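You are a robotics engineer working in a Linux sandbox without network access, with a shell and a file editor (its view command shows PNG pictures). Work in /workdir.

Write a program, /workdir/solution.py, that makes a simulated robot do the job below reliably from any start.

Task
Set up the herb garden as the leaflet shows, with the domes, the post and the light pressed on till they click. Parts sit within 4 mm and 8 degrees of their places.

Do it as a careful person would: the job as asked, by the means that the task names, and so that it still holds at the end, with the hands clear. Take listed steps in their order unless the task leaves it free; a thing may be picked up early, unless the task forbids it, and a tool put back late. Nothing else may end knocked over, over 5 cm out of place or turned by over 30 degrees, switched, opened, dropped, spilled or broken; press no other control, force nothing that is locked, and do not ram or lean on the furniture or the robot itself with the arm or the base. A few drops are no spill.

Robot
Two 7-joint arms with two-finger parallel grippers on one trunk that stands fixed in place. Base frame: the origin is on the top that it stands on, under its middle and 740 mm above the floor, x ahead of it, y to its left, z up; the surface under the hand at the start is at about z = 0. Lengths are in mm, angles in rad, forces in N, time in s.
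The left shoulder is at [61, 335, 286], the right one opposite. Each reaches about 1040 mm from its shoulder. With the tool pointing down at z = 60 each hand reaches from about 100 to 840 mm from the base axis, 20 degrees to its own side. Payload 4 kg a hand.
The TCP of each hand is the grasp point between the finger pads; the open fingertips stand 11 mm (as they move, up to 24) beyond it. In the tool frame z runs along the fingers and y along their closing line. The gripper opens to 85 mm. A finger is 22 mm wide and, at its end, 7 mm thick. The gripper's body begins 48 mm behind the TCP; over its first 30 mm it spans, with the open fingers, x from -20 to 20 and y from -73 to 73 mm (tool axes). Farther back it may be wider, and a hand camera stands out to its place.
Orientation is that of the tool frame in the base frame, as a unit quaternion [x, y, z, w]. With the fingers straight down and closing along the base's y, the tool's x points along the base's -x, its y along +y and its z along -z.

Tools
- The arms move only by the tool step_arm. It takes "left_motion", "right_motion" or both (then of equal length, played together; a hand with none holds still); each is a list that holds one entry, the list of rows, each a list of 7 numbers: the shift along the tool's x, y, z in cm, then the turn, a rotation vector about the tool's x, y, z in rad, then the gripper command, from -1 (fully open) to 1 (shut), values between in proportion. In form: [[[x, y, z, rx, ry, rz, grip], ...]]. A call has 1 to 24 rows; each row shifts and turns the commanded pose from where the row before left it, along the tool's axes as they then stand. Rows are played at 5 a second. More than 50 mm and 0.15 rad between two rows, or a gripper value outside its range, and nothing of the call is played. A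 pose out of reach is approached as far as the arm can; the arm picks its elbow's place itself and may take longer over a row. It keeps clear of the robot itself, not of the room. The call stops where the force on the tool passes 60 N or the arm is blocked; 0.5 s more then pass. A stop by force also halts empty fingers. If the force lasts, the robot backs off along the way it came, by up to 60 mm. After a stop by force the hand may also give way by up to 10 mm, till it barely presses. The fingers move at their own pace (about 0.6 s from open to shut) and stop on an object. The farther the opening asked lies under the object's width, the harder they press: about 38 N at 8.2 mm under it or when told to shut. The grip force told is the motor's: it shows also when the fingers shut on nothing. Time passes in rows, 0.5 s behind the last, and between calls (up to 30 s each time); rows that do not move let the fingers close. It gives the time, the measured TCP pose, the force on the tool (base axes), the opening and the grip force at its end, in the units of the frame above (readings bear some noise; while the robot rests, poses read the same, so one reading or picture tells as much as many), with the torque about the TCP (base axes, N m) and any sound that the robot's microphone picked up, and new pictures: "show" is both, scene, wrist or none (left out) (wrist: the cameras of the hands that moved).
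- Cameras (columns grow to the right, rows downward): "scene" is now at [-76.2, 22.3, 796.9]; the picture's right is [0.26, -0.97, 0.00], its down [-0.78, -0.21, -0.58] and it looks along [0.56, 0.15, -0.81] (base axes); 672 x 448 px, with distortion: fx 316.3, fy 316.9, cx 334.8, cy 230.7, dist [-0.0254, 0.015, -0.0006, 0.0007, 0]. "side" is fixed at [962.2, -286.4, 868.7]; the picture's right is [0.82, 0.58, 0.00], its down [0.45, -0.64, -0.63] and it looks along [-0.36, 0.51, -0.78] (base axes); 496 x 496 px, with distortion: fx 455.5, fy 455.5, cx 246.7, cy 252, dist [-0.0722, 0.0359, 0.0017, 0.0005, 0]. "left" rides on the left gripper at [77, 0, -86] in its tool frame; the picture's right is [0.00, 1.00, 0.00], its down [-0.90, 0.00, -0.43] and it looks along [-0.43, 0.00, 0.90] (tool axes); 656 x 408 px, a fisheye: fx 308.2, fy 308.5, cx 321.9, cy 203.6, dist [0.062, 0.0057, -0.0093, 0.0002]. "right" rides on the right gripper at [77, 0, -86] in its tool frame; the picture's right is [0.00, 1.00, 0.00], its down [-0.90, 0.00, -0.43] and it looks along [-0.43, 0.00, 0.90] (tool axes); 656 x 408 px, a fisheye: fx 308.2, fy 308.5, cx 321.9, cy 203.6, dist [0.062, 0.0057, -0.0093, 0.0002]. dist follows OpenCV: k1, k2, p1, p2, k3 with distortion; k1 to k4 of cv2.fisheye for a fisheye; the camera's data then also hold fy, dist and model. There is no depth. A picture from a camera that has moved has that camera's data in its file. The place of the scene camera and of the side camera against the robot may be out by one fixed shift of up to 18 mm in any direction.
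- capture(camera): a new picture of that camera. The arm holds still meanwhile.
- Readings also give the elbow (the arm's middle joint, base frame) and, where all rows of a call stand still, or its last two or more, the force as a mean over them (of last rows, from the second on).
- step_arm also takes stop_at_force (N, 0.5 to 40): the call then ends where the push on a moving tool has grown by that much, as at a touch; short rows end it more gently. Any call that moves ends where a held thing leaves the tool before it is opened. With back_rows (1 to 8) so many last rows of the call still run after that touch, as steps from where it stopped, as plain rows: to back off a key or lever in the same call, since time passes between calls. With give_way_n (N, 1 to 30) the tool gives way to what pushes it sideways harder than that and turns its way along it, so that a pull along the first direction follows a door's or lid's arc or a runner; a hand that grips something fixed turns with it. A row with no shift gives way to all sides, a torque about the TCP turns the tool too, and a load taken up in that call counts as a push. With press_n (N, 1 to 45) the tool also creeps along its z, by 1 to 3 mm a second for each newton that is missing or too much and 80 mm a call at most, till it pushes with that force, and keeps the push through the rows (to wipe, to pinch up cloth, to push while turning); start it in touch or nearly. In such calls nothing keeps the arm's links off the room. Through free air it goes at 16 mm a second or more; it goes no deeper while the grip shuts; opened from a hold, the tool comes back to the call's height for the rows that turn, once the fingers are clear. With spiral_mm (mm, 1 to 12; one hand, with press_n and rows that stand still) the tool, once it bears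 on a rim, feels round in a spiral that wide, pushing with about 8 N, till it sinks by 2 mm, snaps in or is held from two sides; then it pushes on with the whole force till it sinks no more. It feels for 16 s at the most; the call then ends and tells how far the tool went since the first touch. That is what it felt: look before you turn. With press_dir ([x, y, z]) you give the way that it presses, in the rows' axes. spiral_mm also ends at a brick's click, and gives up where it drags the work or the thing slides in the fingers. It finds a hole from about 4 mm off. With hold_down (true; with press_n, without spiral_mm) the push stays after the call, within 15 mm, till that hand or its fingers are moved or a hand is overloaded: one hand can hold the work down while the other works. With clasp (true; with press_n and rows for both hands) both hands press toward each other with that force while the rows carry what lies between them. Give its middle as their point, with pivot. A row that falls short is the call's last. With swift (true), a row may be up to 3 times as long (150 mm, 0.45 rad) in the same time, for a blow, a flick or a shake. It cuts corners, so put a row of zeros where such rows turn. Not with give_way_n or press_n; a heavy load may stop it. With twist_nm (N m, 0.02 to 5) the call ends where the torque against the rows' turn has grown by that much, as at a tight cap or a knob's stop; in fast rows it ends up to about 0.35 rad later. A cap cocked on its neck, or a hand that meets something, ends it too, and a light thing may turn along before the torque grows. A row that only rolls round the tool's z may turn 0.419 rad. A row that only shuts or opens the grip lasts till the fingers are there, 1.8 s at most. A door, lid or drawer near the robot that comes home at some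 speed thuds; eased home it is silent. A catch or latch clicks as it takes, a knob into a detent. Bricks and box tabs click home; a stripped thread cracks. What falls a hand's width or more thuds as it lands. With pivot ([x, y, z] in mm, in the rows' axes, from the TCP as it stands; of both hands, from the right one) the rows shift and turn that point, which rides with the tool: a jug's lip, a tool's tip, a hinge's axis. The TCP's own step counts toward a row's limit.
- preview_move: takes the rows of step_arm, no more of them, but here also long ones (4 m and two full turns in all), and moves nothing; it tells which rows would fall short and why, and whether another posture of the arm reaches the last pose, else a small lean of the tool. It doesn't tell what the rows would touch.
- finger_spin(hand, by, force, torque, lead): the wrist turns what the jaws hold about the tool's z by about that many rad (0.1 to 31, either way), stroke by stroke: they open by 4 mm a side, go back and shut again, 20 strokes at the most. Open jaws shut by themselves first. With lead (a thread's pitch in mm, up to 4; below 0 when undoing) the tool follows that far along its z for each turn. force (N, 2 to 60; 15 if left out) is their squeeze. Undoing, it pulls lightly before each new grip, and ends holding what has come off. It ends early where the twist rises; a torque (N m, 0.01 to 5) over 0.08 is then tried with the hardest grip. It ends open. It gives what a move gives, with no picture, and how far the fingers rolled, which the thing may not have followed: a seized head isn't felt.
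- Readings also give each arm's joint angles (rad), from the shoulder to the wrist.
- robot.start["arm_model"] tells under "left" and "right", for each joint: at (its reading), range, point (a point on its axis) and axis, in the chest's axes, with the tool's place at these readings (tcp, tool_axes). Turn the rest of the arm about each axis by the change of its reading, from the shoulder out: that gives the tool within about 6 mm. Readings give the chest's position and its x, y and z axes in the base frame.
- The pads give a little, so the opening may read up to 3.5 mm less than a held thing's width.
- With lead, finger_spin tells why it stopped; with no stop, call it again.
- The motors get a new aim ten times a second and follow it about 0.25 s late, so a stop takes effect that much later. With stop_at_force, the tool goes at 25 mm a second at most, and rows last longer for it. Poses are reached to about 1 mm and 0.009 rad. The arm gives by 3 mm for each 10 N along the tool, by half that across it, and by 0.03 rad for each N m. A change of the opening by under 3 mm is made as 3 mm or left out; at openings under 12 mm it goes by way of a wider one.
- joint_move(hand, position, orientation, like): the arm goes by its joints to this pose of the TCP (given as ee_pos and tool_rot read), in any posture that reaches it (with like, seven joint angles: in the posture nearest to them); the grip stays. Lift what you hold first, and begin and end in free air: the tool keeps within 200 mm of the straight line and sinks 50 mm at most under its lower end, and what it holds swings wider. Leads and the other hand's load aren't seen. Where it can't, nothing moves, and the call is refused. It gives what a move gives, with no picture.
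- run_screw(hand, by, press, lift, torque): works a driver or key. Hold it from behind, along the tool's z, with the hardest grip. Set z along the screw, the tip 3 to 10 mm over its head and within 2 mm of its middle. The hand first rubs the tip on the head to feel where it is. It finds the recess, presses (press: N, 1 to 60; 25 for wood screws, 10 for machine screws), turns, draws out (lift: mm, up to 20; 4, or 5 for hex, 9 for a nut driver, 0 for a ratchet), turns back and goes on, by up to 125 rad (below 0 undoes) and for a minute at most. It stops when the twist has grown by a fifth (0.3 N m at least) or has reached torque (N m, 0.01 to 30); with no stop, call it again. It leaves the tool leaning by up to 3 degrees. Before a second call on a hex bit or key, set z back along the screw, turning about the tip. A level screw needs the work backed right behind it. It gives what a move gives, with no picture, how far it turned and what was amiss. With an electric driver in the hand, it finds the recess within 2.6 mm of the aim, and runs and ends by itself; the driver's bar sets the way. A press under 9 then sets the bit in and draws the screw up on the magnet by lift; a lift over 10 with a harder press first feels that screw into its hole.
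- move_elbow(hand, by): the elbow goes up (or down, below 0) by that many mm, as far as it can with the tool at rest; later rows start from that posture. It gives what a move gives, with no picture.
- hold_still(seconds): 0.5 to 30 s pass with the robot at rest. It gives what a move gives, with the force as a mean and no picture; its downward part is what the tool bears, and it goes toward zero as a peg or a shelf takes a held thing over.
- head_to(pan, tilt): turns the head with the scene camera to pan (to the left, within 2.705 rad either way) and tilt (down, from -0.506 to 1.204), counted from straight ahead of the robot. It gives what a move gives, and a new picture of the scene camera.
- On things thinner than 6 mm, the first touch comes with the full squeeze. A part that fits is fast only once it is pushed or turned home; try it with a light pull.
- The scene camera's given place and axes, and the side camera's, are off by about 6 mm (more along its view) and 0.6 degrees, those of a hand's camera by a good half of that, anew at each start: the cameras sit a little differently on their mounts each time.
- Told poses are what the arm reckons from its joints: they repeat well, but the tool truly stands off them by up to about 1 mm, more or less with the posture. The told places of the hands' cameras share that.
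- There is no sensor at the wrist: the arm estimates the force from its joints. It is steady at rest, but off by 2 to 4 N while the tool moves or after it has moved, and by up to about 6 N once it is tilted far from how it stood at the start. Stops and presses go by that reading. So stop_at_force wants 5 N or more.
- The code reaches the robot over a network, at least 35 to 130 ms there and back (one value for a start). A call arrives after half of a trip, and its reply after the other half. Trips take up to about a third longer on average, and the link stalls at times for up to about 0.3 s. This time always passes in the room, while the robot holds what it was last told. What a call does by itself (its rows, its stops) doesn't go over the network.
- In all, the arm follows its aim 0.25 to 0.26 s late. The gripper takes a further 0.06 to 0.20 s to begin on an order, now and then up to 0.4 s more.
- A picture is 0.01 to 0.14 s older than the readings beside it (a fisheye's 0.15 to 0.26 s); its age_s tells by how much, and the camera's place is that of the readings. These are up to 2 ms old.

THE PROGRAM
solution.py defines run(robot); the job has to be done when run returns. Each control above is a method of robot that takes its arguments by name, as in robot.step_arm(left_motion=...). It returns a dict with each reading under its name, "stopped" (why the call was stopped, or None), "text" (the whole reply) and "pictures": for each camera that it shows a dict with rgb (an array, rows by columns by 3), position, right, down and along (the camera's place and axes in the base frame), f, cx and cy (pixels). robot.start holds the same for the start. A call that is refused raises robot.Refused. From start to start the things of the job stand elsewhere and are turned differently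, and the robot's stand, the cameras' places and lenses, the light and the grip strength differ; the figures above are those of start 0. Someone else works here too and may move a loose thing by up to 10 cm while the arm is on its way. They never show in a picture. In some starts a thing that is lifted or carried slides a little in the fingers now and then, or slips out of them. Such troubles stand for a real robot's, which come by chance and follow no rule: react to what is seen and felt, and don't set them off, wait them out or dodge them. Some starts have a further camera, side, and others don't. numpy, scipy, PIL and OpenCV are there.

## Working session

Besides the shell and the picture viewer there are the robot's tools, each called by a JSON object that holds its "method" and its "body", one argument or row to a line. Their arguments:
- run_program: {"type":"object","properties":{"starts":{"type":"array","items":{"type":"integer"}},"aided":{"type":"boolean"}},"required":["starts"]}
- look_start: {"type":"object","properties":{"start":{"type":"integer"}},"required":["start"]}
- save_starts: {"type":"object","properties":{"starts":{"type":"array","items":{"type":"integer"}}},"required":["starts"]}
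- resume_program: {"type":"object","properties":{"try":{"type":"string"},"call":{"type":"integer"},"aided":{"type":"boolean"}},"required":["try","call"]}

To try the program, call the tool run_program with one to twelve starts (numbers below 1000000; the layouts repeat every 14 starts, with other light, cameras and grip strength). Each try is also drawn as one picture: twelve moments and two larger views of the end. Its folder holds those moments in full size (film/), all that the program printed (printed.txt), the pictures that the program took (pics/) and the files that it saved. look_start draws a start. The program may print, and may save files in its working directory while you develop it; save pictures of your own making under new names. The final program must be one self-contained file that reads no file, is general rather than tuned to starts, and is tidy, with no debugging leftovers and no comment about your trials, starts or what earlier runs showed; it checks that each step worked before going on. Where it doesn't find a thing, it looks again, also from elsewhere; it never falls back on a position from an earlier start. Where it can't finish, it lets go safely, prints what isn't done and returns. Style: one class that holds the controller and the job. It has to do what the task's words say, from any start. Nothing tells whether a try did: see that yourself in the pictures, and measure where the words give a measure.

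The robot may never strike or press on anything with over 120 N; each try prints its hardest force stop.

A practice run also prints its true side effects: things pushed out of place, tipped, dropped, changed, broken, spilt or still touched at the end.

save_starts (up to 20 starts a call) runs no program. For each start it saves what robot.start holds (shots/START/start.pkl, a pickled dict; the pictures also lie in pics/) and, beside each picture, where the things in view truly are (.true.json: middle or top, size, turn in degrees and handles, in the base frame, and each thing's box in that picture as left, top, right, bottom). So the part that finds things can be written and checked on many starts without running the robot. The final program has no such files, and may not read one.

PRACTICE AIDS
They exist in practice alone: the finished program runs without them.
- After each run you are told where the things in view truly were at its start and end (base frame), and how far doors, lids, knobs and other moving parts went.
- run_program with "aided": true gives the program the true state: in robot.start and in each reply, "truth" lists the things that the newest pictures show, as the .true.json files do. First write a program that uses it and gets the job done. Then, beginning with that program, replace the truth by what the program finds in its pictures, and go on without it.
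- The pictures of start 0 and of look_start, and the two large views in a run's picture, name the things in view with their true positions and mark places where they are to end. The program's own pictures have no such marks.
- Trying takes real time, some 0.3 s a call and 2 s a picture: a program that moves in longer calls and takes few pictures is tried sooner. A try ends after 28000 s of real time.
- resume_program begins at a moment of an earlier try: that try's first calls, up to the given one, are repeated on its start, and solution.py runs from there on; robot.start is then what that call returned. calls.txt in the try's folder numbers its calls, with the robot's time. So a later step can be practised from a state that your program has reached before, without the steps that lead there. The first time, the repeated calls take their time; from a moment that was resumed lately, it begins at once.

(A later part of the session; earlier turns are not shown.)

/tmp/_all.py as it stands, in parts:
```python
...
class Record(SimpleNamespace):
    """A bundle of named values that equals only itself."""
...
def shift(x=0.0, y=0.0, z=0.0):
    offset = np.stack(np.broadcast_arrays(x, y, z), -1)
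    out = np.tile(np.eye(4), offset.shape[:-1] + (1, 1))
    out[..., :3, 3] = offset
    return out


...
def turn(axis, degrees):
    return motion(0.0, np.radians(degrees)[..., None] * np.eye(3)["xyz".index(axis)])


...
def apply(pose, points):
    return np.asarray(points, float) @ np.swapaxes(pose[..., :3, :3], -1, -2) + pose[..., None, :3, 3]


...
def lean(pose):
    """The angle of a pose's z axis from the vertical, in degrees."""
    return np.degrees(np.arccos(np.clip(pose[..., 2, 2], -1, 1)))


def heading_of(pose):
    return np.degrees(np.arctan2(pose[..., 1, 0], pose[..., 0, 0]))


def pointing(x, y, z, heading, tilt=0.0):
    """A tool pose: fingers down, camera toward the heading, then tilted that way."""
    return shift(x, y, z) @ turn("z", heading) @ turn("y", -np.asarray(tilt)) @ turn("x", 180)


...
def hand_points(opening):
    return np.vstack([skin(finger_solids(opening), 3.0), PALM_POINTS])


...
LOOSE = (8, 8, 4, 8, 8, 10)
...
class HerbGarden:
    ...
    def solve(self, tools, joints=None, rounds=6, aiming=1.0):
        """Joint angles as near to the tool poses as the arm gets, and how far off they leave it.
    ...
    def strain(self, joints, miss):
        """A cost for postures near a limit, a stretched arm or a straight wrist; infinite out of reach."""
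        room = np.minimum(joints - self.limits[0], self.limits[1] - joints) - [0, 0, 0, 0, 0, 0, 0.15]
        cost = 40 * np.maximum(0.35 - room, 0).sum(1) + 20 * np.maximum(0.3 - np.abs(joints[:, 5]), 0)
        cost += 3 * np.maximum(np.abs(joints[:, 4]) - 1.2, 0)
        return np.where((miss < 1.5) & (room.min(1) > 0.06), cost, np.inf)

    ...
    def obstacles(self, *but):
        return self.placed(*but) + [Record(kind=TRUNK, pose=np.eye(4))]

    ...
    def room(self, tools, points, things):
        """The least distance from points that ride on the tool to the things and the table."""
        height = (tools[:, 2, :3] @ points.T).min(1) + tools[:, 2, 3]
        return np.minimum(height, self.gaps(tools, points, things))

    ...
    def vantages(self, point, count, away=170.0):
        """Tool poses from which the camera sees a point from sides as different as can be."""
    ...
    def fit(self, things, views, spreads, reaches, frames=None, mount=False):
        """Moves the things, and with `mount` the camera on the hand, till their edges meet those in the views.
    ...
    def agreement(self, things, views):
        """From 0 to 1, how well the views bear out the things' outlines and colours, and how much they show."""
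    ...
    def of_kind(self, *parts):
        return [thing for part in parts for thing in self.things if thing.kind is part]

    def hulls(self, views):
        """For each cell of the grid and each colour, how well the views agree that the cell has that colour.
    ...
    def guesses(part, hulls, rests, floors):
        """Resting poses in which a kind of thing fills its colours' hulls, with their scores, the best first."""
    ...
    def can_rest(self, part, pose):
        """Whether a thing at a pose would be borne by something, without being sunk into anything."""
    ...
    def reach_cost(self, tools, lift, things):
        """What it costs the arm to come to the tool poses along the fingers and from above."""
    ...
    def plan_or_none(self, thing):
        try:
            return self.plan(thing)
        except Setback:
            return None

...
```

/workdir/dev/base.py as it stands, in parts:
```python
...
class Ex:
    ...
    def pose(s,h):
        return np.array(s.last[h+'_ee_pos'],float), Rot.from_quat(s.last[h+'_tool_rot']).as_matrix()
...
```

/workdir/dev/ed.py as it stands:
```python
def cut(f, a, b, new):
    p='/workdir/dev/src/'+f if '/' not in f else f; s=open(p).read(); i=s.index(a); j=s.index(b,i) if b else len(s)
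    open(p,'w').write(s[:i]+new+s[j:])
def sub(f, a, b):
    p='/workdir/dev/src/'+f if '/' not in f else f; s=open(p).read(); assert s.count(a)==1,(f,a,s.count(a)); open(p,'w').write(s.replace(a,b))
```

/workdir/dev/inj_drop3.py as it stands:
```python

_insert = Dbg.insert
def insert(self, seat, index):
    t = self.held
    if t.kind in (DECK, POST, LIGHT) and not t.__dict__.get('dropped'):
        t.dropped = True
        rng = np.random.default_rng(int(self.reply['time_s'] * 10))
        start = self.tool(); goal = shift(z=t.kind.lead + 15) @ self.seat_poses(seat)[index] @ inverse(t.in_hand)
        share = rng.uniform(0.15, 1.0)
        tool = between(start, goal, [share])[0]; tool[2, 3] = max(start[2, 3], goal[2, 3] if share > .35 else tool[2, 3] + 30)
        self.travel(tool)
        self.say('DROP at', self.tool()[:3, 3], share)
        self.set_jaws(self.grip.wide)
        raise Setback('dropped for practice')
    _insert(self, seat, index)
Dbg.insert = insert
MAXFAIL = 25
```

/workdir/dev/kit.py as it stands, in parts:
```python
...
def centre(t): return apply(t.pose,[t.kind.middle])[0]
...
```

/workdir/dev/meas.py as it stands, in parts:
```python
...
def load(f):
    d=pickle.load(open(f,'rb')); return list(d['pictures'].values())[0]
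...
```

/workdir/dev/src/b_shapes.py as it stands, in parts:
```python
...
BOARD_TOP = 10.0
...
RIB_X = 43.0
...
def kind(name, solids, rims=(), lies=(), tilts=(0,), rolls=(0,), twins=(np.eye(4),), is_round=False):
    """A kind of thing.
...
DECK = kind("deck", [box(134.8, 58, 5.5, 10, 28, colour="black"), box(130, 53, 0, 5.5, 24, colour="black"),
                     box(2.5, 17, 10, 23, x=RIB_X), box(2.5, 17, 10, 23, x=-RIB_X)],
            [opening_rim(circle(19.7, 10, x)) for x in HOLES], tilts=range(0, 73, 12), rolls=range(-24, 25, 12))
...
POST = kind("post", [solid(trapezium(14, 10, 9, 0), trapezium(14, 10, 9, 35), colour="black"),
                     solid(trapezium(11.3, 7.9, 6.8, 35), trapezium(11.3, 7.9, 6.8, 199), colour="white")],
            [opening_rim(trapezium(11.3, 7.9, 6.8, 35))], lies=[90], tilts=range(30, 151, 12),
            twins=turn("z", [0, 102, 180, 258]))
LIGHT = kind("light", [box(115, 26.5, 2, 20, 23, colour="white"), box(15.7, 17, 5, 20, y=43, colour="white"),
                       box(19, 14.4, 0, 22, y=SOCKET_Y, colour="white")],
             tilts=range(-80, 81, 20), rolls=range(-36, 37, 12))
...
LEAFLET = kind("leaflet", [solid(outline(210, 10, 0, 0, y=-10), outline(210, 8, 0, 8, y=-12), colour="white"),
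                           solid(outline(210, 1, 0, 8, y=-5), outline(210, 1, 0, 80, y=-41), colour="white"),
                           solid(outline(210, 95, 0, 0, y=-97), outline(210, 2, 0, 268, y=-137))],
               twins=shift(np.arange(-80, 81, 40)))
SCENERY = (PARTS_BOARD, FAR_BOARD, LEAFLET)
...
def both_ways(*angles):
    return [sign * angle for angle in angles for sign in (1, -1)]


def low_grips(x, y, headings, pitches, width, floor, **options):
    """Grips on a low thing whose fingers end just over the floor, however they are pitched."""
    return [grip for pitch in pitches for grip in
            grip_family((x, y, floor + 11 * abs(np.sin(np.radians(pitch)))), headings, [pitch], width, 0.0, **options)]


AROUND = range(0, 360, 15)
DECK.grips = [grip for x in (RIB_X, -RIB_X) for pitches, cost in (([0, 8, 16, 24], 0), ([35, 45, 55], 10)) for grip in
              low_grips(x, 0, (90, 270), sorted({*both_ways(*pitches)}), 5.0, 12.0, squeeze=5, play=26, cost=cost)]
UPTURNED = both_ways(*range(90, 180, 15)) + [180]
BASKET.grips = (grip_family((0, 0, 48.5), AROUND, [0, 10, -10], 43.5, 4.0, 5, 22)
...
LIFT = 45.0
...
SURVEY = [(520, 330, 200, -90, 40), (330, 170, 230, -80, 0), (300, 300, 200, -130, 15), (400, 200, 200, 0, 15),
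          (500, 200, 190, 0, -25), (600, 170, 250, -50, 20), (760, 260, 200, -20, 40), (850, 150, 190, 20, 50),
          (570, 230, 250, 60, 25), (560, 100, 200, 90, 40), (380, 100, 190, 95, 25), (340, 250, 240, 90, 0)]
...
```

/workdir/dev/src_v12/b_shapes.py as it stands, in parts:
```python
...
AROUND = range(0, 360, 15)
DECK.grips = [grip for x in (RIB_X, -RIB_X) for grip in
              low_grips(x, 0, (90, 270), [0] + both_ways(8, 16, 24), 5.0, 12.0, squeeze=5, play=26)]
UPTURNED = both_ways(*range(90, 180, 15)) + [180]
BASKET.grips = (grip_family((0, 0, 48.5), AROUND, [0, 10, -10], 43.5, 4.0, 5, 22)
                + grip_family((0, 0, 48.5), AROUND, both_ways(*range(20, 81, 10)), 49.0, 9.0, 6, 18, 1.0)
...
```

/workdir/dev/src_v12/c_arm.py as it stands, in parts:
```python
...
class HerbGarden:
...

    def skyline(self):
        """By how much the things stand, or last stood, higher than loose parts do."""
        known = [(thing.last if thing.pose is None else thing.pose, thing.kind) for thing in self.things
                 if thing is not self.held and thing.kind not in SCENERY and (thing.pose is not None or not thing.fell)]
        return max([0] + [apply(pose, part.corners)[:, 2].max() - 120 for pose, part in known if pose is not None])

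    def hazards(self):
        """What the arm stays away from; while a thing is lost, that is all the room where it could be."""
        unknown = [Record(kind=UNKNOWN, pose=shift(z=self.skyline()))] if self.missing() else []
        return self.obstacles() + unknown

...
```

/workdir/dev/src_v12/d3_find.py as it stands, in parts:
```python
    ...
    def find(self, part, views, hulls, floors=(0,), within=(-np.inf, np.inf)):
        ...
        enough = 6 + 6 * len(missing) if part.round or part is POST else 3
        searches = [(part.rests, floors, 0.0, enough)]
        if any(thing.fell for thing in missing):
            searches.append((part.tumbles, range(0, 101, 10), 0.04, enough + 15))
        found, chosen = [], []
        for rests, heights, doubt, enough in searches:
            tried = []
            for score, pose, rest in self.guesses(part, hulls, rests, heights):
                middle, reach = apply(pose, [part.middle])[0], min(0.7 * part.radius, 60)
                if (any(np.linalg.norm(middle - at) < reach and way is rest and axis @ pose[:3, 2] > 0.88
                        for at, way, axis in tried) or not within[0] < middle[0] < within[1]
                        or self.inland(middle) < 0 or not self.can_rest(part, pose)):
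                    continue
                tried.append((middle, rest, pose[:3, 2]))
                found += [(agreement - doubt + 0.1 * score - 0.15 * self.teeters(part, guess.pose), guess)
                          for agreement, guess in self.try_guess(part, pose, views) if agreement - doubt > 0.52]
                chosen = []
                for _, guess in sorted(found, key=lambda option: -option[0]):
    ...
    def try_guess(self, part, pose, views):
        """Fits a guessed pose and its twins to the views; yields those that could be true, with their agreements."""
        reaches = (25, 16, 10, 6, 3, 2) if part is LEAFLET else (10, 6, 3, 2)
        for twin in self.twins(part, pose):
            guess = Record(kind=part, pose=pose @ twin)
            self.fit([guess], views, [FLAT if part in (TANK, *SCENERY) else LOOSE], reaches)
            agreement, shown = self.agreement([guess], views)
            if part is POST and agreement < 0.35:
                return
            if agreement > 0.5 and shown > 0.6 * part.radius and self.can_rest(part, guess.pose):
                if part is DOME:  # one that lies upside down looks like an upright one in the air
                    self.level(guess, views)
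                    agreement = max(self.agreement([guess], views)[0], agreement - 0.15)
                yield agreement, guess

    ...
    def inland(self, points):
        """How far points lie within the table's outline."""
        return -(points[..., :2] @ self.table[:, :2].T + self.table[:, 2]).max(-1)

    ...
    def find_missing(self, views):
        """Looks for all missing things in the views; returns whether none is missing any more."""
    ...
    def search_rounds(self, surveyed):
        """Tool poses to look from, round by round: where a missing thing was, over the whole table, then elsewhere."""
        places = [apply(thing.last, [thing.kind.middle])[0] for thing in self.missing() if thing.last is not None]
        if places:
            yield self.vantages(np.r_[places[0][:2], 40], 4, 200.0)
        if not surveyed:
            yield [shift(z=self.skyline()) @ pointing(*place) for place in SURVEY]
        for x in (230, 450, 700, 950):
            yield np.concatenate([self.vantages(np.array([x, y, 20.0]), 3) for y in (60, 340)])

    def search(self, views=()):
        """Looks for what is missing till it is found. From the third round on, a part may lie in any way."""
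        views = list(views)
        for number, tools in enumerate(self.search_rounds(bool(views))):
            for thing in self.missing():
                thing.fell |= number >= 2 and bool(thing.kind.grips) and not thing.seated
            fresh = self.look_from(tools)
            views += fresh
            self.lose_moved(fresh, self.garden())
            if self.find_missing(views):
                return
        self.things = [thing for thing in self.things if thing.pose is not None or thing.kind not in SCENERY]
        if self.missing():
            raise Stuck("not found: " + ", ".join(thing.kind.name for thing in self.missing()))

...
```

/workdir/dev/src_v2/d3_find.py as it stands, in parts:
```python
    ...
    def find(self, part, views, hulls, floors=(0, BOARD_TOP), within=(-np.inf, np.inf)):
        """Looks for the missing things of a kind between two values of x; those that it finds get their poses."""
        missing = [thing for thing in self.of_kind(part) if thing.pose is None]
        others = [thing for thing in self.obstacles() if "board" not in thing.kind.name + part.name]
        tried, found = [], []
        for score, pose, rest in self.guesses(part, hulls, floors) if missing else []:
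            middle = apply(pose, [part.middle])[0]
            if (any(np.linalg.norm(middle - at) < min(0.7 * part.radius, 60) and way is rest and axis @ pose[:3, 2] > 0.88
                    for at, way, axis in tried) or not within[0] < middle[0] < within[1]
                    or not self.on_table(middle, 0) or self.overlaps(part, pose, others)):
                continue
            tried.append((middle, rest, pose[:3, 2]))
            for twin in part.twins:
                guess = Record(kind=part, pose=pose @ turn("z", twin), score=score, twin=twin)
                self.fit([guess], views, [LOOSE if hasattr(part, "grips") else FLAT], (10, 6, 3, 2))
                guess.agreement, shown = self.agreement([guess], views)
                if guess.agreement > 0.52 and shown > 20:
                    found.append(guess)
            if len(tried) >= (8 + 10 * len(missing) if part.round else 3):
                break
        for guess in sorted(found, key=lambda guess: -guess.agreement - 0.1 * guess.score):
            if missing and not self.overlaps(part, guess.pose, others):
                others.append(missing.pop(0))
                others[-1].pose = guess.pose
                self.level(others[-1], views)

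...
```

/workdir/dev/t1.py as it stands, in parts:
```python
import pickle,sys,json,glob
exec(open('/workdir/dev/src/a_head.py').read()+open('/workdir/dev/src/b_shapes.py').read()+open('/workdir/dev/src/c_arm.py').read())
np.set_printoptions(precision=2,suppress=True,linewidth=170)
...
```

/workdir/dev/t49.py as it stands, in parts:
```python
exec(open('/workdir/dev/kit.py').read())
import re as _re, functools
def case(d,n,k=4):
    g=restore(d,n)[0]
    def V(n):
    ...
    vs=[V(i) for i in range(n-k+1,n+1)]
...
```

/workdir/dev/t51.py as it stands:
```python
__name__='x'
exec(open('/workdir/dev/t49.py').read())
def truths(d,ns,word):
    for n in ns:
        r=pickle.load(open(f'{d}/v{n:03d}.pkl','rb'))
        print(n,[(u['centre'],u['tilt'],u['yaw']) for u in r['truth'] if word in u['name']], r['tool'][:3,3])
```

```bash
cd /workdir; cat > /tmp/a.py <<'E'
exec(open('/workdir/dev/t51.py').read())
d='/workdir/runs/053_start133'
g,W,_=case(d,18)
q=Record(kind=DECK,pose=shift(693,231,51)@turn('z',98)@turn('x',55)@shift(*-DECK.middle))
print(q.pose[:3,2], g.agreement([q],W)); g.fit([q],W,[LOOSE],(10,6,3,2)); print(g.agreement([q],W),centre(q),lean(q.pose),g.can_rest(DECK,q.pose))
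true=q.pose
H=g.hulls(W); G=g.guesses(DECK,H,DECK.tumbles,range(0,101,10))
print(len(G))
tried=[]
for i,(s,p,r) in enumerate(G):
    m=apply(p,[DECK.middle])[0]; a=np.degrees(np.arccos(p[:3,2]@true[:3,2]))
    if i<12 or (np.linalg.norm(m-centre(q))<15 and a<12 and len(tried)<8):
        if i>=12: tried.append(i)
        u=Record(kind=DECK,pose=p); g.fit([u],W,[LOOSE],(10,6,3,2))
        print(i,'%.2f'%s,m,'%.0f %.0f'%(lean(p),a),g.can_rest(DECK,p),'->%.2f'%g.agreement([u],W)[0],'%.0f'%lean(u.pose),g.can_rest(DECK,u.pose))
d='/workdir/runs/053_start137'
g2,W2,_=case(d,18); q2=Record(kind=DECK,pose=shift(694,168,61)@turn('z',88)@turn('x',68)@shift(*-DECK.middle))
for g,pose in((g,true),(g2,q2.pose)):
  t=g.of_kind(DECK)[0]; t.pose=pose
  for gr in DECK.grips:
    T=(pose@gr.tool)[None]
    if 180-lean(T[0])<50:
        j,m=g.solve(T); 
        print('pitch %.0f toollean %.0f head %.0f'%(180-lean(gr.hold),180-lean(T[0]),heading_of(T[0])),'miss %.1f'%m[0],j[0],'strain %.1f'%g.strain(j,m)[0],'reach %.1f'%g.reach_cost(T,LIFT,g.obstacles(t))[0],'room %.1f'%g.room(T,hand_points(gr.wide),g.obstacles(t))[0])
print(g.limits)
E
python /tmp/a.py
```

```text
[0.81 0.11 0.57] (np.float64(0.693723309738419), np.float64(482.1785991405598))
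(np.float64(0.7148588659863317), np.float64(478.8816490015349)) [692.93 232.78  50.36] 55.1375578245333 True
34331
0 0.46 [680.   220.    57.02] 72 17 True ->0.48 70 False
1 0.44 [680.   230.    64.01] 72 17 True ->0.39 71 True
2 0.43 [730.   170.    42.27] 12 43 True ->0.17 12 True
3 0.43 [680.   230.    57.02] 72 17 True ->0.49 69 False
4 0.43 [680.   240.    57.02] 72 17 True ->0.47 70 False
5 0.43 [680.   210.    64.01] 72 17 True ->0.37 72 True
6 0.43 [680.   230.    64.01] 72 17 True ->0.46 71 False
7 0.42 [680.   220.    64.01] 72 17 True ->0.39 71 True
8 0.42 [680.   220.    64.01] 72 17 True ->0.46 71 False
9 0.42 [730.   180.    32.27] 12 43 True ->0.18 12 True
10 0.42 [730.   180.    42.27] 12 43 True ->0.18 9 True
11 0.42 [720.   230.    68.28] 12 55 True ->0.27 13 True
236 0.32 [690.   240.    62.27] 49 6 True ->0.51 50 True
243 0.32 [690.   230.    62.27] 49 6 True ->0.48 49 True
376 0.30 [690.   240.    57.12] 48 8 True ->0.51 48 True
626 0.28 [690.   230.    57.12] 48 8 True ->0.51 48 True
1235 0.25 [700.   230.    47.12] 48 8 False ->0.52 48 True
1322 0.25 [690.   220.    57.12] 48 8 True ->0.48 48 True
1581 0.24 [700.   240.    47.12] 48 8 False ->0.56 50 True
1585 0.24 [700.   220.    47.12] 48 8 True ->0.50 48 True
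pitch 24 toollean 31 head -172 miss 200.8 [ 0.03  1.72  0.02  0.06 -0.15  2.01  2.87] strain inf reach inf room 25.4
pitch 16 toollean 39 head -172 miss 267.4 [ 0.03  1.83  0.01  0.06 -0.19  2.01  2.82] strain inf reach inf room 25.2
pitch 8 toollean 47 head -172 miss 323.3 [ 0.02  1.92  0.    0.06 -0.23  2.01  2.76] strain inf reach inf room 25.1
pitch 8 toollean 47 head 8 miss 323.3 [ 0.02  1.92  0.    0.06 -0.23  2.01 -0.38] strain inf reach inf room 25.1
pitch 16 toollean 39 head 8 miss 267.4 [ 0.03  1.83  0.01  0.06 -0.19  2.01 -0.32] strain inf reach inf room 25.2
pitch 24 toollean 31 head 8 miss 200.8 [ 0.03  1.72  0.02  0.06 -0.15  2.01 -0.27] strain inf reach inf room 25.4
pitch 55 toollean 0 head -172 miss 0.0 [ 0.08  0.99 -0.    1.    0.    1.15  2.92] strain inf reach inf room 27.0
pitch 45 toollean 10 head -172 miss 0.0 [ 0.06  1.16  0.    0.62 -0.04  1.53  2.94] strain inf reach inf room 26.4
pitch 35 toollean 20 head -172 miss 78.7 [ 0.05  1.52  0.02  0.06 -0.1   2.01  2.92] strain inf reach inf room 25.8
pitch 35 toollean 20 head 8 miss 78.7 [ 0.05  1.52  0.02  0.06 -0.1   2.01 -0.22] strain inf reach inf room 25.8
pitch 45 toollean 10 head 8 miss 0.0 [ 0.06  1.16  0.    0.62 -0.04  1.53 -0.2 ] strain 0.0 reach 1.0 room 26.4
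pitch 55 toollean 0 head 8 miss 0.0 [ 0.08  0.99 -0.    1.    0.    1.15 -0.22] strain 0.0 reach 0.0 room 27.0
pitch 24 toollean 31 head -172 miss 250.7 [ 0.14  1.77  0.01  0.06 -0.22  2.01  2.7 ] strain inf reach inf room 24.8
pitch 16 toollean 39 head -172 miss 308.9 [ 0.13  1.87 -0.    0.06 -0.27  2.01  2.63] strain inf reach inf room 24.6
pitch 8 toollean 47 head -172 miss 358.8 [ 0.12  1.95 -0.02  0.06 -0.33  2.01  2.55] strain inf reach inf room 24.5
pitch 8 toollean 47 head 8 miss 358.8 [ 0.12  1.95 -0.02  0.06 -0.33  2.01 -0.59] strain inf reach inf room 24.5
pitch 16 toollean 39 head 8 miss 308.9 [ 0.13  1.87 -0.    0.06 -0.27  2.01 -0.51] strain inf reach inf room 24.6
pitch 24 toollean 31 head 8 miss 250.7 [ 0.14  1.77  0.01  0.06 -0.22  2.01 -0.45] strain inf reach inf room 24.8
pitch 55 toollean 0 head -172 miss 0.0 [ 0.21  1.05 -0.    0.85  0.    1.24  2.79] strain 9.4 reach 9.4 room 26.4
pitch 45 toollean 10 head -172 miss 0.0 [ 0.18  1.28  0.    0.37 -0.06  1.66  2.82] strain 11.2 reach inf room 25.8
pitch 35 toollean 20 head -172 miss 151.6 [ 0.16  1.61  0.02  0.06 -0.15  2.01  2.77] strain inf reach inf room 25.2
pitch 35 toollean 20 head 8 miss 151.5 [ 0.16  1.61  0.02  0.06 -0.15  2.01 -0.37] strain inf reach inf room 25.2
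pitch 45 toollean 10 head 8 miss 0.0 [ 0.18  1.28  0.    0.37 -0.06  1.66 -0.32] strain 0.6 reach inf room 25.8
pitch 55 toollean 0 head 8 miss 0.0 [ 0.21  1.05 -0.    0.85  0.    1.24 -0.35] strain 0.0 reach 0.0 room 26.4
pitch 24 toollean 44 head 178 miss 337.1 [ 0.14  1.9   0.01  0.06 -0.16  2.01  2.89] strain inf reach inf room 9.7
pitch 24 toollean 44 head -2 miss 337.0 [ 0.14  1.9   0.01  0.06 -0.16  2.01 -0.25] strain inf reach inf room 9.7
pitch 55 toollean 13 head 178 miss 21.7 [ 0.17  1.42  0.01  0.06 -0.04  1.93  3.  ] strain inf reach inf room 10.7
pitch 45 toollean 23 head 178 miss 176.2 [ 0.15  1.64  0.03  0.06 -0.09  2.01  2.97] strain inf reach inf room 10.3
pitch 35 toollean 33 head 178 miss 262.6 [ 0.15  1.78  0.02  0.06 -0.12  2.01  2.94] strain inf reach inf room 10.0
pitch 35 toollean 33 head -2 miss 262.6 [ 0.15  1.78  0.02  0.06 -0.12  2.01 -0.2 ] strain inf reach inf room 10.0
pitch 45 toollean 23 head -2 miss 176.2 [ 0.15  1.64  0.03  0.06 -0.09  2.01 -0.17] strain inf reach inf room 10.3
pitch 55 toollean 13 head -2 miss 21.5 [ 0.17  1.42  0.01  0.06 -0.04  1.93 -0.14] strain inf reach inf room 10.7
pitch 24 toollean 44 head 178 miss 363.4 [ 0.24  1.93 -0.    0.06 -0.26  2.01  2.68] strain inf reach inf room 11.0
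pitch 24 toollean 44 head -2 miss 363.4 [ 0.24  1.93 -0.    0.06 -0.26  2.01 -0.46] strain inf reach inf room 11.0
pitch 55 toollean 13 head 178 miss 120.3 [ 0.28  1.51  0.03  0.06 -0.09  2.01  2.87] strain inf reach inf room 11.9
pitch 45 toollean 23 head 178 miss 218.3 [ 0.26  1.69  0.02  0.06 -0.14  2.01  2.82] strain inf reach inf room 11.6
pitch 35 toollean 33 head 178 miss 295.2 [ 0.25  1.81  0.01  0.06 -0.19  2.01  2.76] strain inf reach inf room 11.2
pitch 35 toollean 33 head -2 miss 295.2 [ 0.25  1.81  0.01  0.06 -0.19  2.01 -0.38] strain inf reach inf room 11.2
pitch 45 toollean 23 head -2 miss 218.2 [ 0.26  1.69  0.02  0.06 -0.14  2.01 -0.32] strain inf reach inf room 11.6
pitch 55 toollean 13 head -2 miss 120.2 [ 0.28  1.51  0.03  0.06 -0.09  2.01 -0.27] strain inf reach inf room 11.9
[[-3.05 -2.2  -3.05  0.03 -3.05 -2.04 -3.05]
 [ 3.05  2.2   3.05  2.53  3.05  2.04  3.05]]
```

```bash
cd /workdir; cat > /tmp/a.py <<'E'
exec(open('/workdir/dev/t51.py').read())
for s,tp in ((133,shift(693,231,51)@turn('z',98)@turn('x',55)),(137,shift(694,168,61)@turn('z',88)@turn('x',68))):
    d='/workdir/runs/053_start%d'%s
    g,W,_=case(d,18); true=tp@shift(*-DECK.middle)
    H=g.hulls(W); G=g.guesses(DECK,H,DECK.tumbles,range(0,101,10))
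    tried=[]
    for sc,p,rest in G:
        m=apply(p,[DECK.middle])[0]
        if any(np.linalg.norm(m-at)<60 and way is rest and ax@p[:3,2]>0.88 for at,way,ax in tried) or not g.can_rest(DECK,p): continue
        tried.append((m,rest,p[:3,2])); out=[]
        for reaches,spread in (((10,6,3,2),LOOSE),((25,16,10,6,3,2),LOOSE),((16,12,10,8,6,4,3,2),(12,12,12,20,10,10))):
            u=Record(kind=DECK,pose=p); g.fit([u],W,[spread],reaches); out.append('%.2f/%.0f'%(g.agreement([u],W)[0],lean(u.pose)))
        for a in both_ways(8,16):
            u=Record(kind=DECK,pose=p@shift(*DECK.middle)@turn('x',a)@shift(*-DECK.middle)); g.fit([u],W,[LOOSE],(10,6,3,2)); out.append('%.2f/%.0f'%(g.agreement([u],W)[0],lean(u.pose)))
        print(len(tried),'%.2f'%sc,m,'%.0f'%lean(p),out,flush=True)
        if len(tried)>=24: break
E
python /tmp/a.py
```

```text
1 0.46 [680.   220.    57.02] 72 ['0.48/70', '0.71/55', '0.60/60', '0.37/78', '0.47/64', '0.34/83', '0.40/62']
2 0.44 [680.   230.    64.01] 72 ['0.39/71', '0.71/55', '0.60/60', '0.35/81', '0.45/63', '0.29/87', '0.46/56']
3 0.43 [730.   170.    42.27] 12 ['0.17/12', '0.18/11', '0.17/10', '0.17/19', '0.17/3', '0.18/24', '0.17/3']
4 0.43 [680.   230.    64.01] 72 ['0.46/71', '0.71/55', '0.59/62', '0.34/80', '0.40/64', '0.31/86', '0.43/57']
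5 0.42 [720.   230.    68.28] 12 ['0.27/13', '0.27/12', '0.28/11', '0.24/13', '0.27/13', '0.18/20', '0.29/16']
6 0.41 [680.   200.    70.63] 74 ['0.32/71', '0.52/64', '0.50/67', '0.30/82', '0.37/66', '0.29/88', '0.31/61']
7 0.39 [720.   230.    68.28] 12 ['0.27/13', '0.27/12', '0.28/11', '0.27/13', '0.24/13', '0.29/16', '0.18/20']
8 0.39 [720.   240.    52.27] 12 ['0.22/8', '0.23/16', '0.22/10', '0.22/16', '0.21/6', '0.20/23', '0.21/4']
9 0.38 [690.   150.    57.02] 72 ['0.39/71', '0.47/64', '0.45/66', '0.30/78', '0.39/65', '0.28/86', '0.36/62']
10 0.38 [720.   230.    75.58] 17 ['0.21/19', '0.28/10', '0.28/9', '0.21/24', '0.26/14', '0.19/30', '0.27/11']
11 0.35 [730.   160.    68.28] 12 ['0.25/12', '0.25/12', '0.25/12', '0.23/13', '0.28/13', '0.17/19', '0.29/16']
12 0.35 [690.   170.    64.01] 72 ['0.35/71', '0.48/62', '0.48/66', '0.29/78', '0.41/64', '0.23/89', '0.38/56']
13 0.34 [690.   170.    64.01] 72 ['0.35/73', '0.49/63', '0.48/66', '0.28/79', '0.39/64', '0.28/86', '0.36/56']
14 0.34 [680.   200.    70.63] 74 ['0.32/71', '0.53/64', '0.49/69', '0.30/82', '0.33/68', '0.29/88', '0.33/58']
15 0.34 [730.   160.    55.58] 17 ['0.17/18', '0.16/19', '0.17/20', '0.16/25', '0.17/13', '0.18/32', '0.18/12']
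16 0.34 [800.   170.    55.58] 17 ['0.28/17', '0.31/15', '0.35/14', '0.24/22', '0.30/15', '0.23/30', '0.27/14']
17 0.33 [790.   250.    55.58] 17 ['0.24/18', '0.28/16', '0.29/13', '0.23/24', '0.23/13', '0.22/29', '0.26/13']
18 0.33 [670.   260.    70.63] 74 ['0.31/74', '0.48/68', '0.48/70', '0.32/81', '0.32/63', '0.29/90', '0.34/61']
19 0.33 [690.   250.    62.27] 49 ['0.47/50', '0.70/55', '0.71/55', '0.49/56', '0.46/48', '0.31/64', '0.26/39']
20 0.32 [670.   260.    70.63] 74 ['0.33/73', '0.37/65', '0.49/69', '0.31/82', '0.37/64', '0.26/89', '0.35/60']
21 0.32 [680.   200.    75.42] 63 ['0.38/63', '0.47/50', '0.52/64', '0.32/71', '0.35/56', '0.29/77', '0.36/50']
22 0.32 [690.   140.    70.63] 74 ['0.30/71', '0.36/66', '0.44/66', '0.26/83', '0.34/67', '0.23/90', '0.33/59']
23 0.31 [680.   200.    74.55] 61 ['0.37/63', '0.47/50', '0.52/62', '0.31/70', '0.35/54', '0.31/74', '0.33/48']
24 0.31 [710.   290.    68.28] 12 ['0.22/13', '0.24/15', '0.24/15', '0.23/15', '0.20/15', '0.26/17', '0.20/21']
1 0.62 [700.   180.    64.55] 61 ['0.68/66', '0.78/68', '0.78/68', '0.68/66', '0.59/58', '0.46/71', '0.49/55']
2 0.57 [690.   190.    85.42] 63 ['0.51/61', '0.53/59', '0.64/66', '0.43/67', '0.53/59', '0.27/75', '0.43/56']
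3 0.55 [690.   170.    84.55] 61 ['0.51/63', '0.79/68', '0.78/68', '0.55/67', '0.51/59', '0.35/72', '0.43/56']
4 0.51 [700.   250.    75.42] 63 ['0.48/64', '0.48/64', '0.53/66', '0.33/68', '0.46/58', '0.30/71', '0.39/55']
5 0.49 [690.   160.    85.42] 63 ['0.51/63', '0.79/68', '0.78/68', '0.44/69', '0.50/59', '0.30/75', '0.40/56']
6 0.49 [690.   240.    84.55] 61 ['0.50/61', '0.48/62', '0.49/63', '0.46/64', '0.49/58', '0.26/76', '0.30/53']
7 0.46 [690.   160.    83.23] 60 ['0.53/63', '0.79/68', '0.79/68', '0.55/67', '0.54/59', '0.34/72', '0.30/52']
8 0.45 [700.   190.    64.01] 72 ['0.47/67', '0.78/68', '0.78/68', '0.36/73', '0.58/64', '0.17/89', '0.56/58']
9 0.44 [700.   190.    64.01] 72 ['0.48/71', '0.79/68', '0.78/68', '0.43/71', '0.57/63', '0.17/89', '0.56/58']
10 0.44 [690.   110.    74.55] 61 ['0.47/64', '0.50/63', '0.58/66', '0.51/66', '0.48/59', '0.34/73', '0.40/56']
11 0.44 [700.   120.    64.55] 61 ['0.55/62', '0.55/63', '0.55/63', '0.54/63', '0.54/58', '0.41/71', '0.43/54']
12 0.44 [700.   230.    74.55] 61 ['0.49/63', '0.49/63', '0.52/63', '0.51/64', '0.49/58', '0.39/71', '0.39/56']
13 0.43 [690.   100.    75.42] 63 ['0.47/63', '0.52/64', '0.54/63', '0.46/66', '0.48/59', '0.27/75', '0.39/56']
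14 0.42 [700.   170.    57.02] 72 ['0.78/68', '0.78/68', '0.78/68', '0.36/76', '0.69/65', '0.20/89', '0.52/60']
15 0.42 [700.   100.    63.23] 60 ['0.52/58', '0.52/58', '0.52/58', '0.54/62', '0.53/58', '0.40/71', '0.37/53']
16 0.39 [690.   230.    83.23] 60 ['0.51/61', '0.49/63', '0.50/63', '0.47/62', '0.41/58', '0.29/76', '0.29/51']
17 0.39 [690.   190.    80.63] 74 ['0.33/70', '0.78/68', '0.78/68', '0.34/79', '0.48/64', '0.28/86', '0.54/58']
18 0.39 [700.   170.    70.63] 74 ['0.49/71', '0.78/68', '0.79/68', '0.43/72', '0.53/65', '0.19/91', '0.61/58']
19 0.39 [690.   110.    75.42] 63 ['0.47/62', '0.51/63', '0.55/63', '0.47/66', '0.49/59', '0.27/79', '0.39/56']
20 0.37 [740.   200.    68.28] 12 ['0.17/12', '0.16/10', '0.17/12', '0.14/15', '0.18/12', '0.13/21', '0.20/15']
21 0.37 [690.   230.    85.42] 63 ['0.44/62', '0.49/63', '0.56/65', '0.42/66', '0.47/60', '0.32/73', '0.39/56']
22 0.37 [690.   190.    87.26] 52 ['0.53/59', '0.54/58', '0.54/59', '0.52/60', '0.35/53', '0.48/63', '0.24/39']
23 0.37 [690.   120.    74.01] 72 ['0.50/69', '0.52/63', '0.63/68', '0.36/76', '0.49/64', '0.30/84', '0.49/59']
24 0.36 [680.   290.   115.42] 63 ['0.39/62', '0.43/61', '0.42/61', '0.30/67', '0.41/59', '0.23/75', '0.32/52']
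```

```bash
cd /workdir; cat > /tmp/e.py <<'E'
exec(open('/workdir/dev/ed.py').read())
cut('b_shapes.py','DECK.grips =','UPTURNED','''DECK.grips = [grip for x in (RIB_X, -RIB_X) for grip in
              low_grips(x, 0, (90, 270), [0] + both_ways(8, 16, 24), 5.0, 12.0, squeeze=5, play=26)
              + low_grips(x, 0, (90, 270), both_ways(35, 45, 55, 65), 5.0, 12.0, squeeze=5, play=26, cost=10.0)]
''')
sub('d3_find.py','''        reaches = (25, 16, 10, 6, 3, 2) if part is LEAFLET else (10, 6, 3, 2)
''','''        vague = part is LEAFLET or part in (DECK, LIGHT) and lean(pose) > 5
        reaches = (25, 16, 10, 6, 3, 2) if vague else (10, 6, 3, 2)
''')
sub('d3_find.py','''                middle, reach = apply(pose, [part.middle])[0], min(0.7 * part.radius, 60)
''','''                middle = apply(pose, [part.middle])[0]
                reach = 12 if part is POST and lean(pose) < 30 else min(0.7 * part.radius, 60)
''')
E
python /tmp/e.py; cat > /tmp/a.py <<'E'
exec(open('/workdir/dev/t51.py').read())
for s,n,k in ((134,113,4),(134,125,16),(132,122,4),(132,134,16),(134,149,10),(132,158,9),(135,118,4),(136,114,4)):
    d='/workdir/runs/053_start%d'%s
    g,W,_=case(d,n,k); T=[u for u in pickle.load(open(d+'/v%03d.pkl'%n,'rb'))['truth'] if 'post' in u['name']]
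    t0=time.time(); r=g.find_missing(W); t=g.of_kind(POST)[0]
    print(s,n,r,'%.0fs'%(time.time()-t0),T[0]['centre'],T[0]['tilt'],T[0]['yaw'],flush=True)
    if t.pose is None: continue
    print('   ',centre(t),lean(t.pose),heading_of(t.pose),g.agreement([t],W))
    p=g.plan_or_none(t)
    if p: print('    plan',p.cost,180-lean(p.grip.hold),180-lean(t.pose@p.grip.hold),p.seat,None if p.spot is None else p.spot[:3,3])
E
python /tmp/a.py
```

```text
134 113 True 63s [651.0, 131.0, 100.0] 0 -42.0
    [651.97 131.1   99.5 ] 0.0017054119501804356 -40.486200595658126 (np.float64(0.7841602881095043), np.float64(228.36631968562563))
    plan 0.7759416165878432 0.0 0.0017054119501835885 0 None
134 125 True 74s [651.0, 131.0, 100.0] 0 -42.0
    [652.03 130.91  99.5 ] 0.0011130346790254302 -40.8058951358488 (np.float64(0.8112922726176316), np.float64(441.33255708495267))
    plan 0.7785792240609031 0.0 0.0011130346790082513 0 None
132 122 True 5s [662.0, 201.0, 100.0] 7 0.0
    [663.43 200.62 100.32] 6.821972772720155 0.6851286921999995 (np.float64(0.7914378230425256), np.float64(180.74264974931634))
    plan 0.9924106420708757 0.0 6.821972772720159 0 None
132 134 False 11s [662.0, 201.0, 100.0] 7 0.0
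134 149 True 55s [713.0, 90.0, 11.0] 91 -132.0
    [713.26  91.21  11.01] 90.95191804854366 -133.10231511439758 (np.float64(0.8233911391946601), np.float64(298.34463160961496))
    plan 35.90581618407919 89.99999999999999 12.019291668578546 None [703.27 284.44   0.  ]
132 158 True 62s [661.0, 326.0, 8.0] 91 0.0
    [662.22 326.94   8.75] 90.26556740455126 0.17516645159845087 (np.float64(0.8312877017279791), np.float64(260.3861740383246))
    plan 20.73710056033833 79.99999999999999 11.19903998158793 None [669.97 235.27   0.  ]
135 118 True 64s [342.0, 228.0, 25.0] 99 -96.0
    [342.37 228.91  24.34] 98.07329585971836 -97.14499841944415 (np.float64(0.5972058292262987), np.float64(155.65381210353485))
    plan 29.788292591826995 89.99999999999999 9.927492882113512 None [652.62  50.76   0.  ]
136 114 True 60s [452.0, 374.0, 10.0] 92 -2.0
    [452.26 372.93   9.88] 91.99697922817967 -2.995590499396345 (np.float64(0.7701198589432011), np.float64(152.31762522851778))
    plan 37.06796237422887 89.99999999999999 14.329923680902425 None [652.62  50.76   0.  ]
```

```bash
cd /workdir; cat > /tmp/e.py <<'E'
exec(open('/workdir/dev/ed.py').read())
cut('c_arm.py','    def skyline','    def hazards','''    def skyline(self):
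        """By how much the things stand higher than loose parts do; one that fell may have landed on its foot."""
        def pose_of(thing):
            return thing.pose if thing.pose is not None else shift(z=BOARD_TOP) if thing.fell else thing.last

        return max([0] + [apply(pose_of(thing), thing.kind.corners)[:, 2].max() - 120 for thing in self.things
                          if thing is not self.held and thing.kind not in SCENERY and pose_of(thing) is not None])

''')
cut('d3_find.py','        if not surveyed:','    def search(','''        for again in (False, True):
            if again or not surveyed:
                yield [shift(z=self.skyline()) @ pointing(*place) for place in SURVEY]
            for x in (230, 450, 700, 950):
                yield np.concatenate([self.vantages(np.array([x, y, 20.0]), 3) for y in (60, 340)])

''')
sub('d3_find.py','''        views = list(views)
        for number''','''        for number''')
sub('d3_find.py','            views += fresh\n','            views = [*views[-12:], *fresh]\n')
E
python /tmp/e.py; sed -n '/def search_rounds/,/keeping track/p' dev/src/d3_find.py
cat > /tmp/a.py <<'E'
exec(open('/workdir/dev/t51.py').read())
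d='/workdir/runs/053_start132'
g,W,_=case(d,134,16)
H=g.hulls(W); G=g.guesses(POST,H,POST.rests,(0,10,82)); tried=[]
for sc,p,rest in G:
    m=apply(p,[POST.middle])[0]
    if any(np.linalg.norm(m-at)<(12 if lean(p)<30 else 60) and way is rest and ax@p[:3,2]>0.88 for at,way,ax in tried) or not g.can_rest(POST,p) or g.inland(m)<0: continue
    tried.append((m,rest,p[:3,2]))
    u=Record(kind=POST,pose=p); g.fit([u],W,[LOOSE],(10,6,3,2))
    print(len(tried),'%.2f'%sc,p[:3,3],'%.0f'%lean(p),'%.2f'%g.agreement([u],W)[0],u.pose[:3,3],'%.0f'%lean(u.pose))
    if len(tried)>25: break
print(apply(shift(662,201,100)@turn('x',7),[[0,0,-100]]))
E
python /tmp/a.py
```

```text
    def search_rounds(self, surveyed):
        """Tool poses to look from, round by round: where a missing thing was, over the whole table, then elsewhere."""
        places = [apply(thing.last, [thing.kind.middle])[0] for thing in self.missing() if thing.last is not None]
        if places:
            yield self.vantages(np.r_[places[0][:2], 40], 4, 200.0)
        for again in (False, True):
            if again or not surveyed:
                yield [shift(z=self.skyline()) @ pointing(*place) for place in SURVEY]
            for x in (230, 450, 700, 950):
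                yield np.concatenate([self.vantages(np.array([x, y, 20.0]), 3) for y in (60, 340)])

    def search(self, views=()):
        """Looks for what is missing till it is found. From the third round on, a part may lie in any way."""
        for number, tools in enumerate(self.search_rounds(bool(views))):
            for thing in self.missing():
                thing.fell |= number >= 2 and bool(thing.kind.grips) and not thing.seated
            fresh = self.look_from(tools)
            views = [*views[-12:], *fresh]
            self.lose_moved(fresh, self.garden())
            if self.find_missing(views):
                return
        self.things = [thing for thing in self.things if thing.pose is not None or thing.kind not in SCENERY]
        if self.missing():
            raise Stuck("not found: " + ", ".join(thing.kind.name for thing in self.missing()))

    # ------------------------------------------------------------ keeping track
1 0.31 [645. 140.   0.] 0 0.30 [640.63 143.77  -1.47] 1
2 0.28 [646.15 153.53   9.  ] 90 0.23 [638.63 152.49   2.98] 87
3 0.28 [655. 210.   0.] 0 0.42 [660.04 205.76   0.79] 0
4 0.26 [295. 210.  10.] 0 0.26 [297.39 211.08   9.36] 0
5 0.25 [297.73 214.38  19.  ] 90 0.21 [298.81 218.61  14.6 ] 88
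6 0.25 [300. 300.  10.] 0 0.28 [299.12 301.22   9.65] 0
7 0.25 [291.15 218.53  19.  ] 90 0.24 [292.61 220.29  14.53] 87
8 0.24 [297.73 304.38  19.  ] 90 0.20 [302.13 308.77  15.13] 88
9 0.24 [650. 145.  10.] 0 0.30 [646.83 146.38   9.16] 1
10 0.24 [ 50.97 -23.5   91.  ] 90 0.24 [ 55.01 -23.47  97.3 ] 94
11 0.23 [296.15 308.53  19.  ] 90 0.29 [295.7  310.32  15.09] 89
12 0.21 [635.56 138.47  19.  ] 90 0.17 [633.26 137.02  22.19] 91
13 0.21 [298.48 294.5   19.  ] 90 0.25 [302.54 292.94  14.81] 87
14 0.21 [291.04 216.22  19.  ] 90 0.20 [287.61 218.19  14.69] 88
15 0.20 [641.06 146.58   9.  ] 90 0.18 [639.95 146.05   5.34] 88
16 0.20 [291.15 128.53  19.  ] 90 0.19 [290.17 129.76  14.67] 88
17 0.20 [286.06 126.58  19.  ] 90 0.22 [283.82 127.29  14.81] 88
18 0.20 [292.73 124.38  19.  ] 90 0.15 [295.4  127.33  13.83] 88
19 0.20 [290. 120.  10.] 0 0.24 [292.58 119.81   8.87] 1
20 0.20 [299.43 303.62  19.  ] 90 0.20 [305.11 304.62  14.36] 88
21 0.20 [297.25 207.73  19.  ] 90 0.17 [301.62 207.53  13.96] 88
22 0.20 [661.15 228.53   9.  ] 90 0.20 [662.49 227.04   8.26] 90
23 0.20 [651.52 199.5    9.  ] 90 0.24 [649.48 195.72   2.84] 88
24 0.20 [299.63 210.75  19.  ] 90 0.20 [303.3  213.57  14.93] 88
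25 0.20 [298.95 299.6   19.  ] 90 0.20 [305.96 299.16  14.71] 88
26 0.20 [293.06 295.74  19.  ] 90 0.26 [296.46 290.45  14.69] 88
[[662.   213.19   0.75]]
```

```bash
cd /workdir; cat > /tmp/a.py <<'E'
exec(open('/workdir/dev/t51.py').read())
for s,n,k,xy in ((132,134,16,(655,210)),(132,134,12,(655,210)),(132,122,4,(660,215)),(134,113,4,(650,130)),(134,125,16,(650,130))):
  g,W,_=case('/workdir/runs/053_start%d'%s,n,k)
  for h in (0,50,100):
    p=shift(*xy,0)@turn('z',h); out=[]
    for reaches,frame in (((10,6,3,2),None),((25,16,10,6,3,2),None),((25,16,10,6,3,2),[p@shift(z=15)]),((16,10,6,3,2),[p@shift(z=15)])):
        u=Record(kind=POST,pose=p); g.fit([u],W,[LOOSE],reaches,frame); out.append('%.2f/%.0f'%(g.agreement([u],W)[0],lean(u.pose)))
    print(s,n,k,h,out)
E
python /tmp/a.py
```

```text
132 134 16 0 ['0.47/4', '0.80/7', '0.80/7', '0.80/7']
132 134 16 50 ['0.46/4', '0.51/6', '0.51/6', '0.51/5']
132 134 16 100 ['0.40/2', '0.69/7', '0.69/7', '0.58/5']
132 134 12 0 ['0.46/5', '0.80/7', '0.80/7', '0.49/5']
132 134 12 50 ['0.45/5', '0.52/5', '0.52/5', '0.50/5']
132 134 12 100 ['0.44/4', '0.57/6', '0.57/6', '0.55/5']
132 122 4 0 ['0.47/1', '0.79/7', '0.79/7', '0.79/7']
132 122 4 50 ['0.45/0', '0.45/1', '0.50/4', '0.45/1']
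132 122 4 100 ['0.51/0', '0.62/7', '0.61/7', '0.61/5']
134 113 4 0 ['0.51/1', '0.50/1', '0.49/0', '0.50/1']
134 113 4 50 ['0.61/1', '0.61/1', '0.61/1', '0.61/1']
134 113 4 100 ['0.61/1', '0.61/1', '0.61/1', '0.61/1']
134 125 16 0 ['0.50/2', '0.81/0', '0.81/0', '0.52/1']
134 125 16 50 ['0.62/0', '0.62/0', '0.62/0', '0.62/0']
134 125 16 100 ['0.63/0', '0.64/0', '0.64/0', '0.64/0']
```

```bash
cd /workdir; cat > /tmp/e.py <<'E'
exec(open('/workdir/dev/ed.py').read())
sub('d3_find.py','''        vague = part is LEAFLET or part in (DECK, LIGHT) and lean(pose) > 5
''','''        vague = part is LEAFLET or part in (DECK, LIGHT) and lean(pose) > 5 or part is POST and lean(pose) < 30
''')
E
python /tmp/e.py; dev/mk.sh dev/inj_drop3.py
```

```text
(no output)
```

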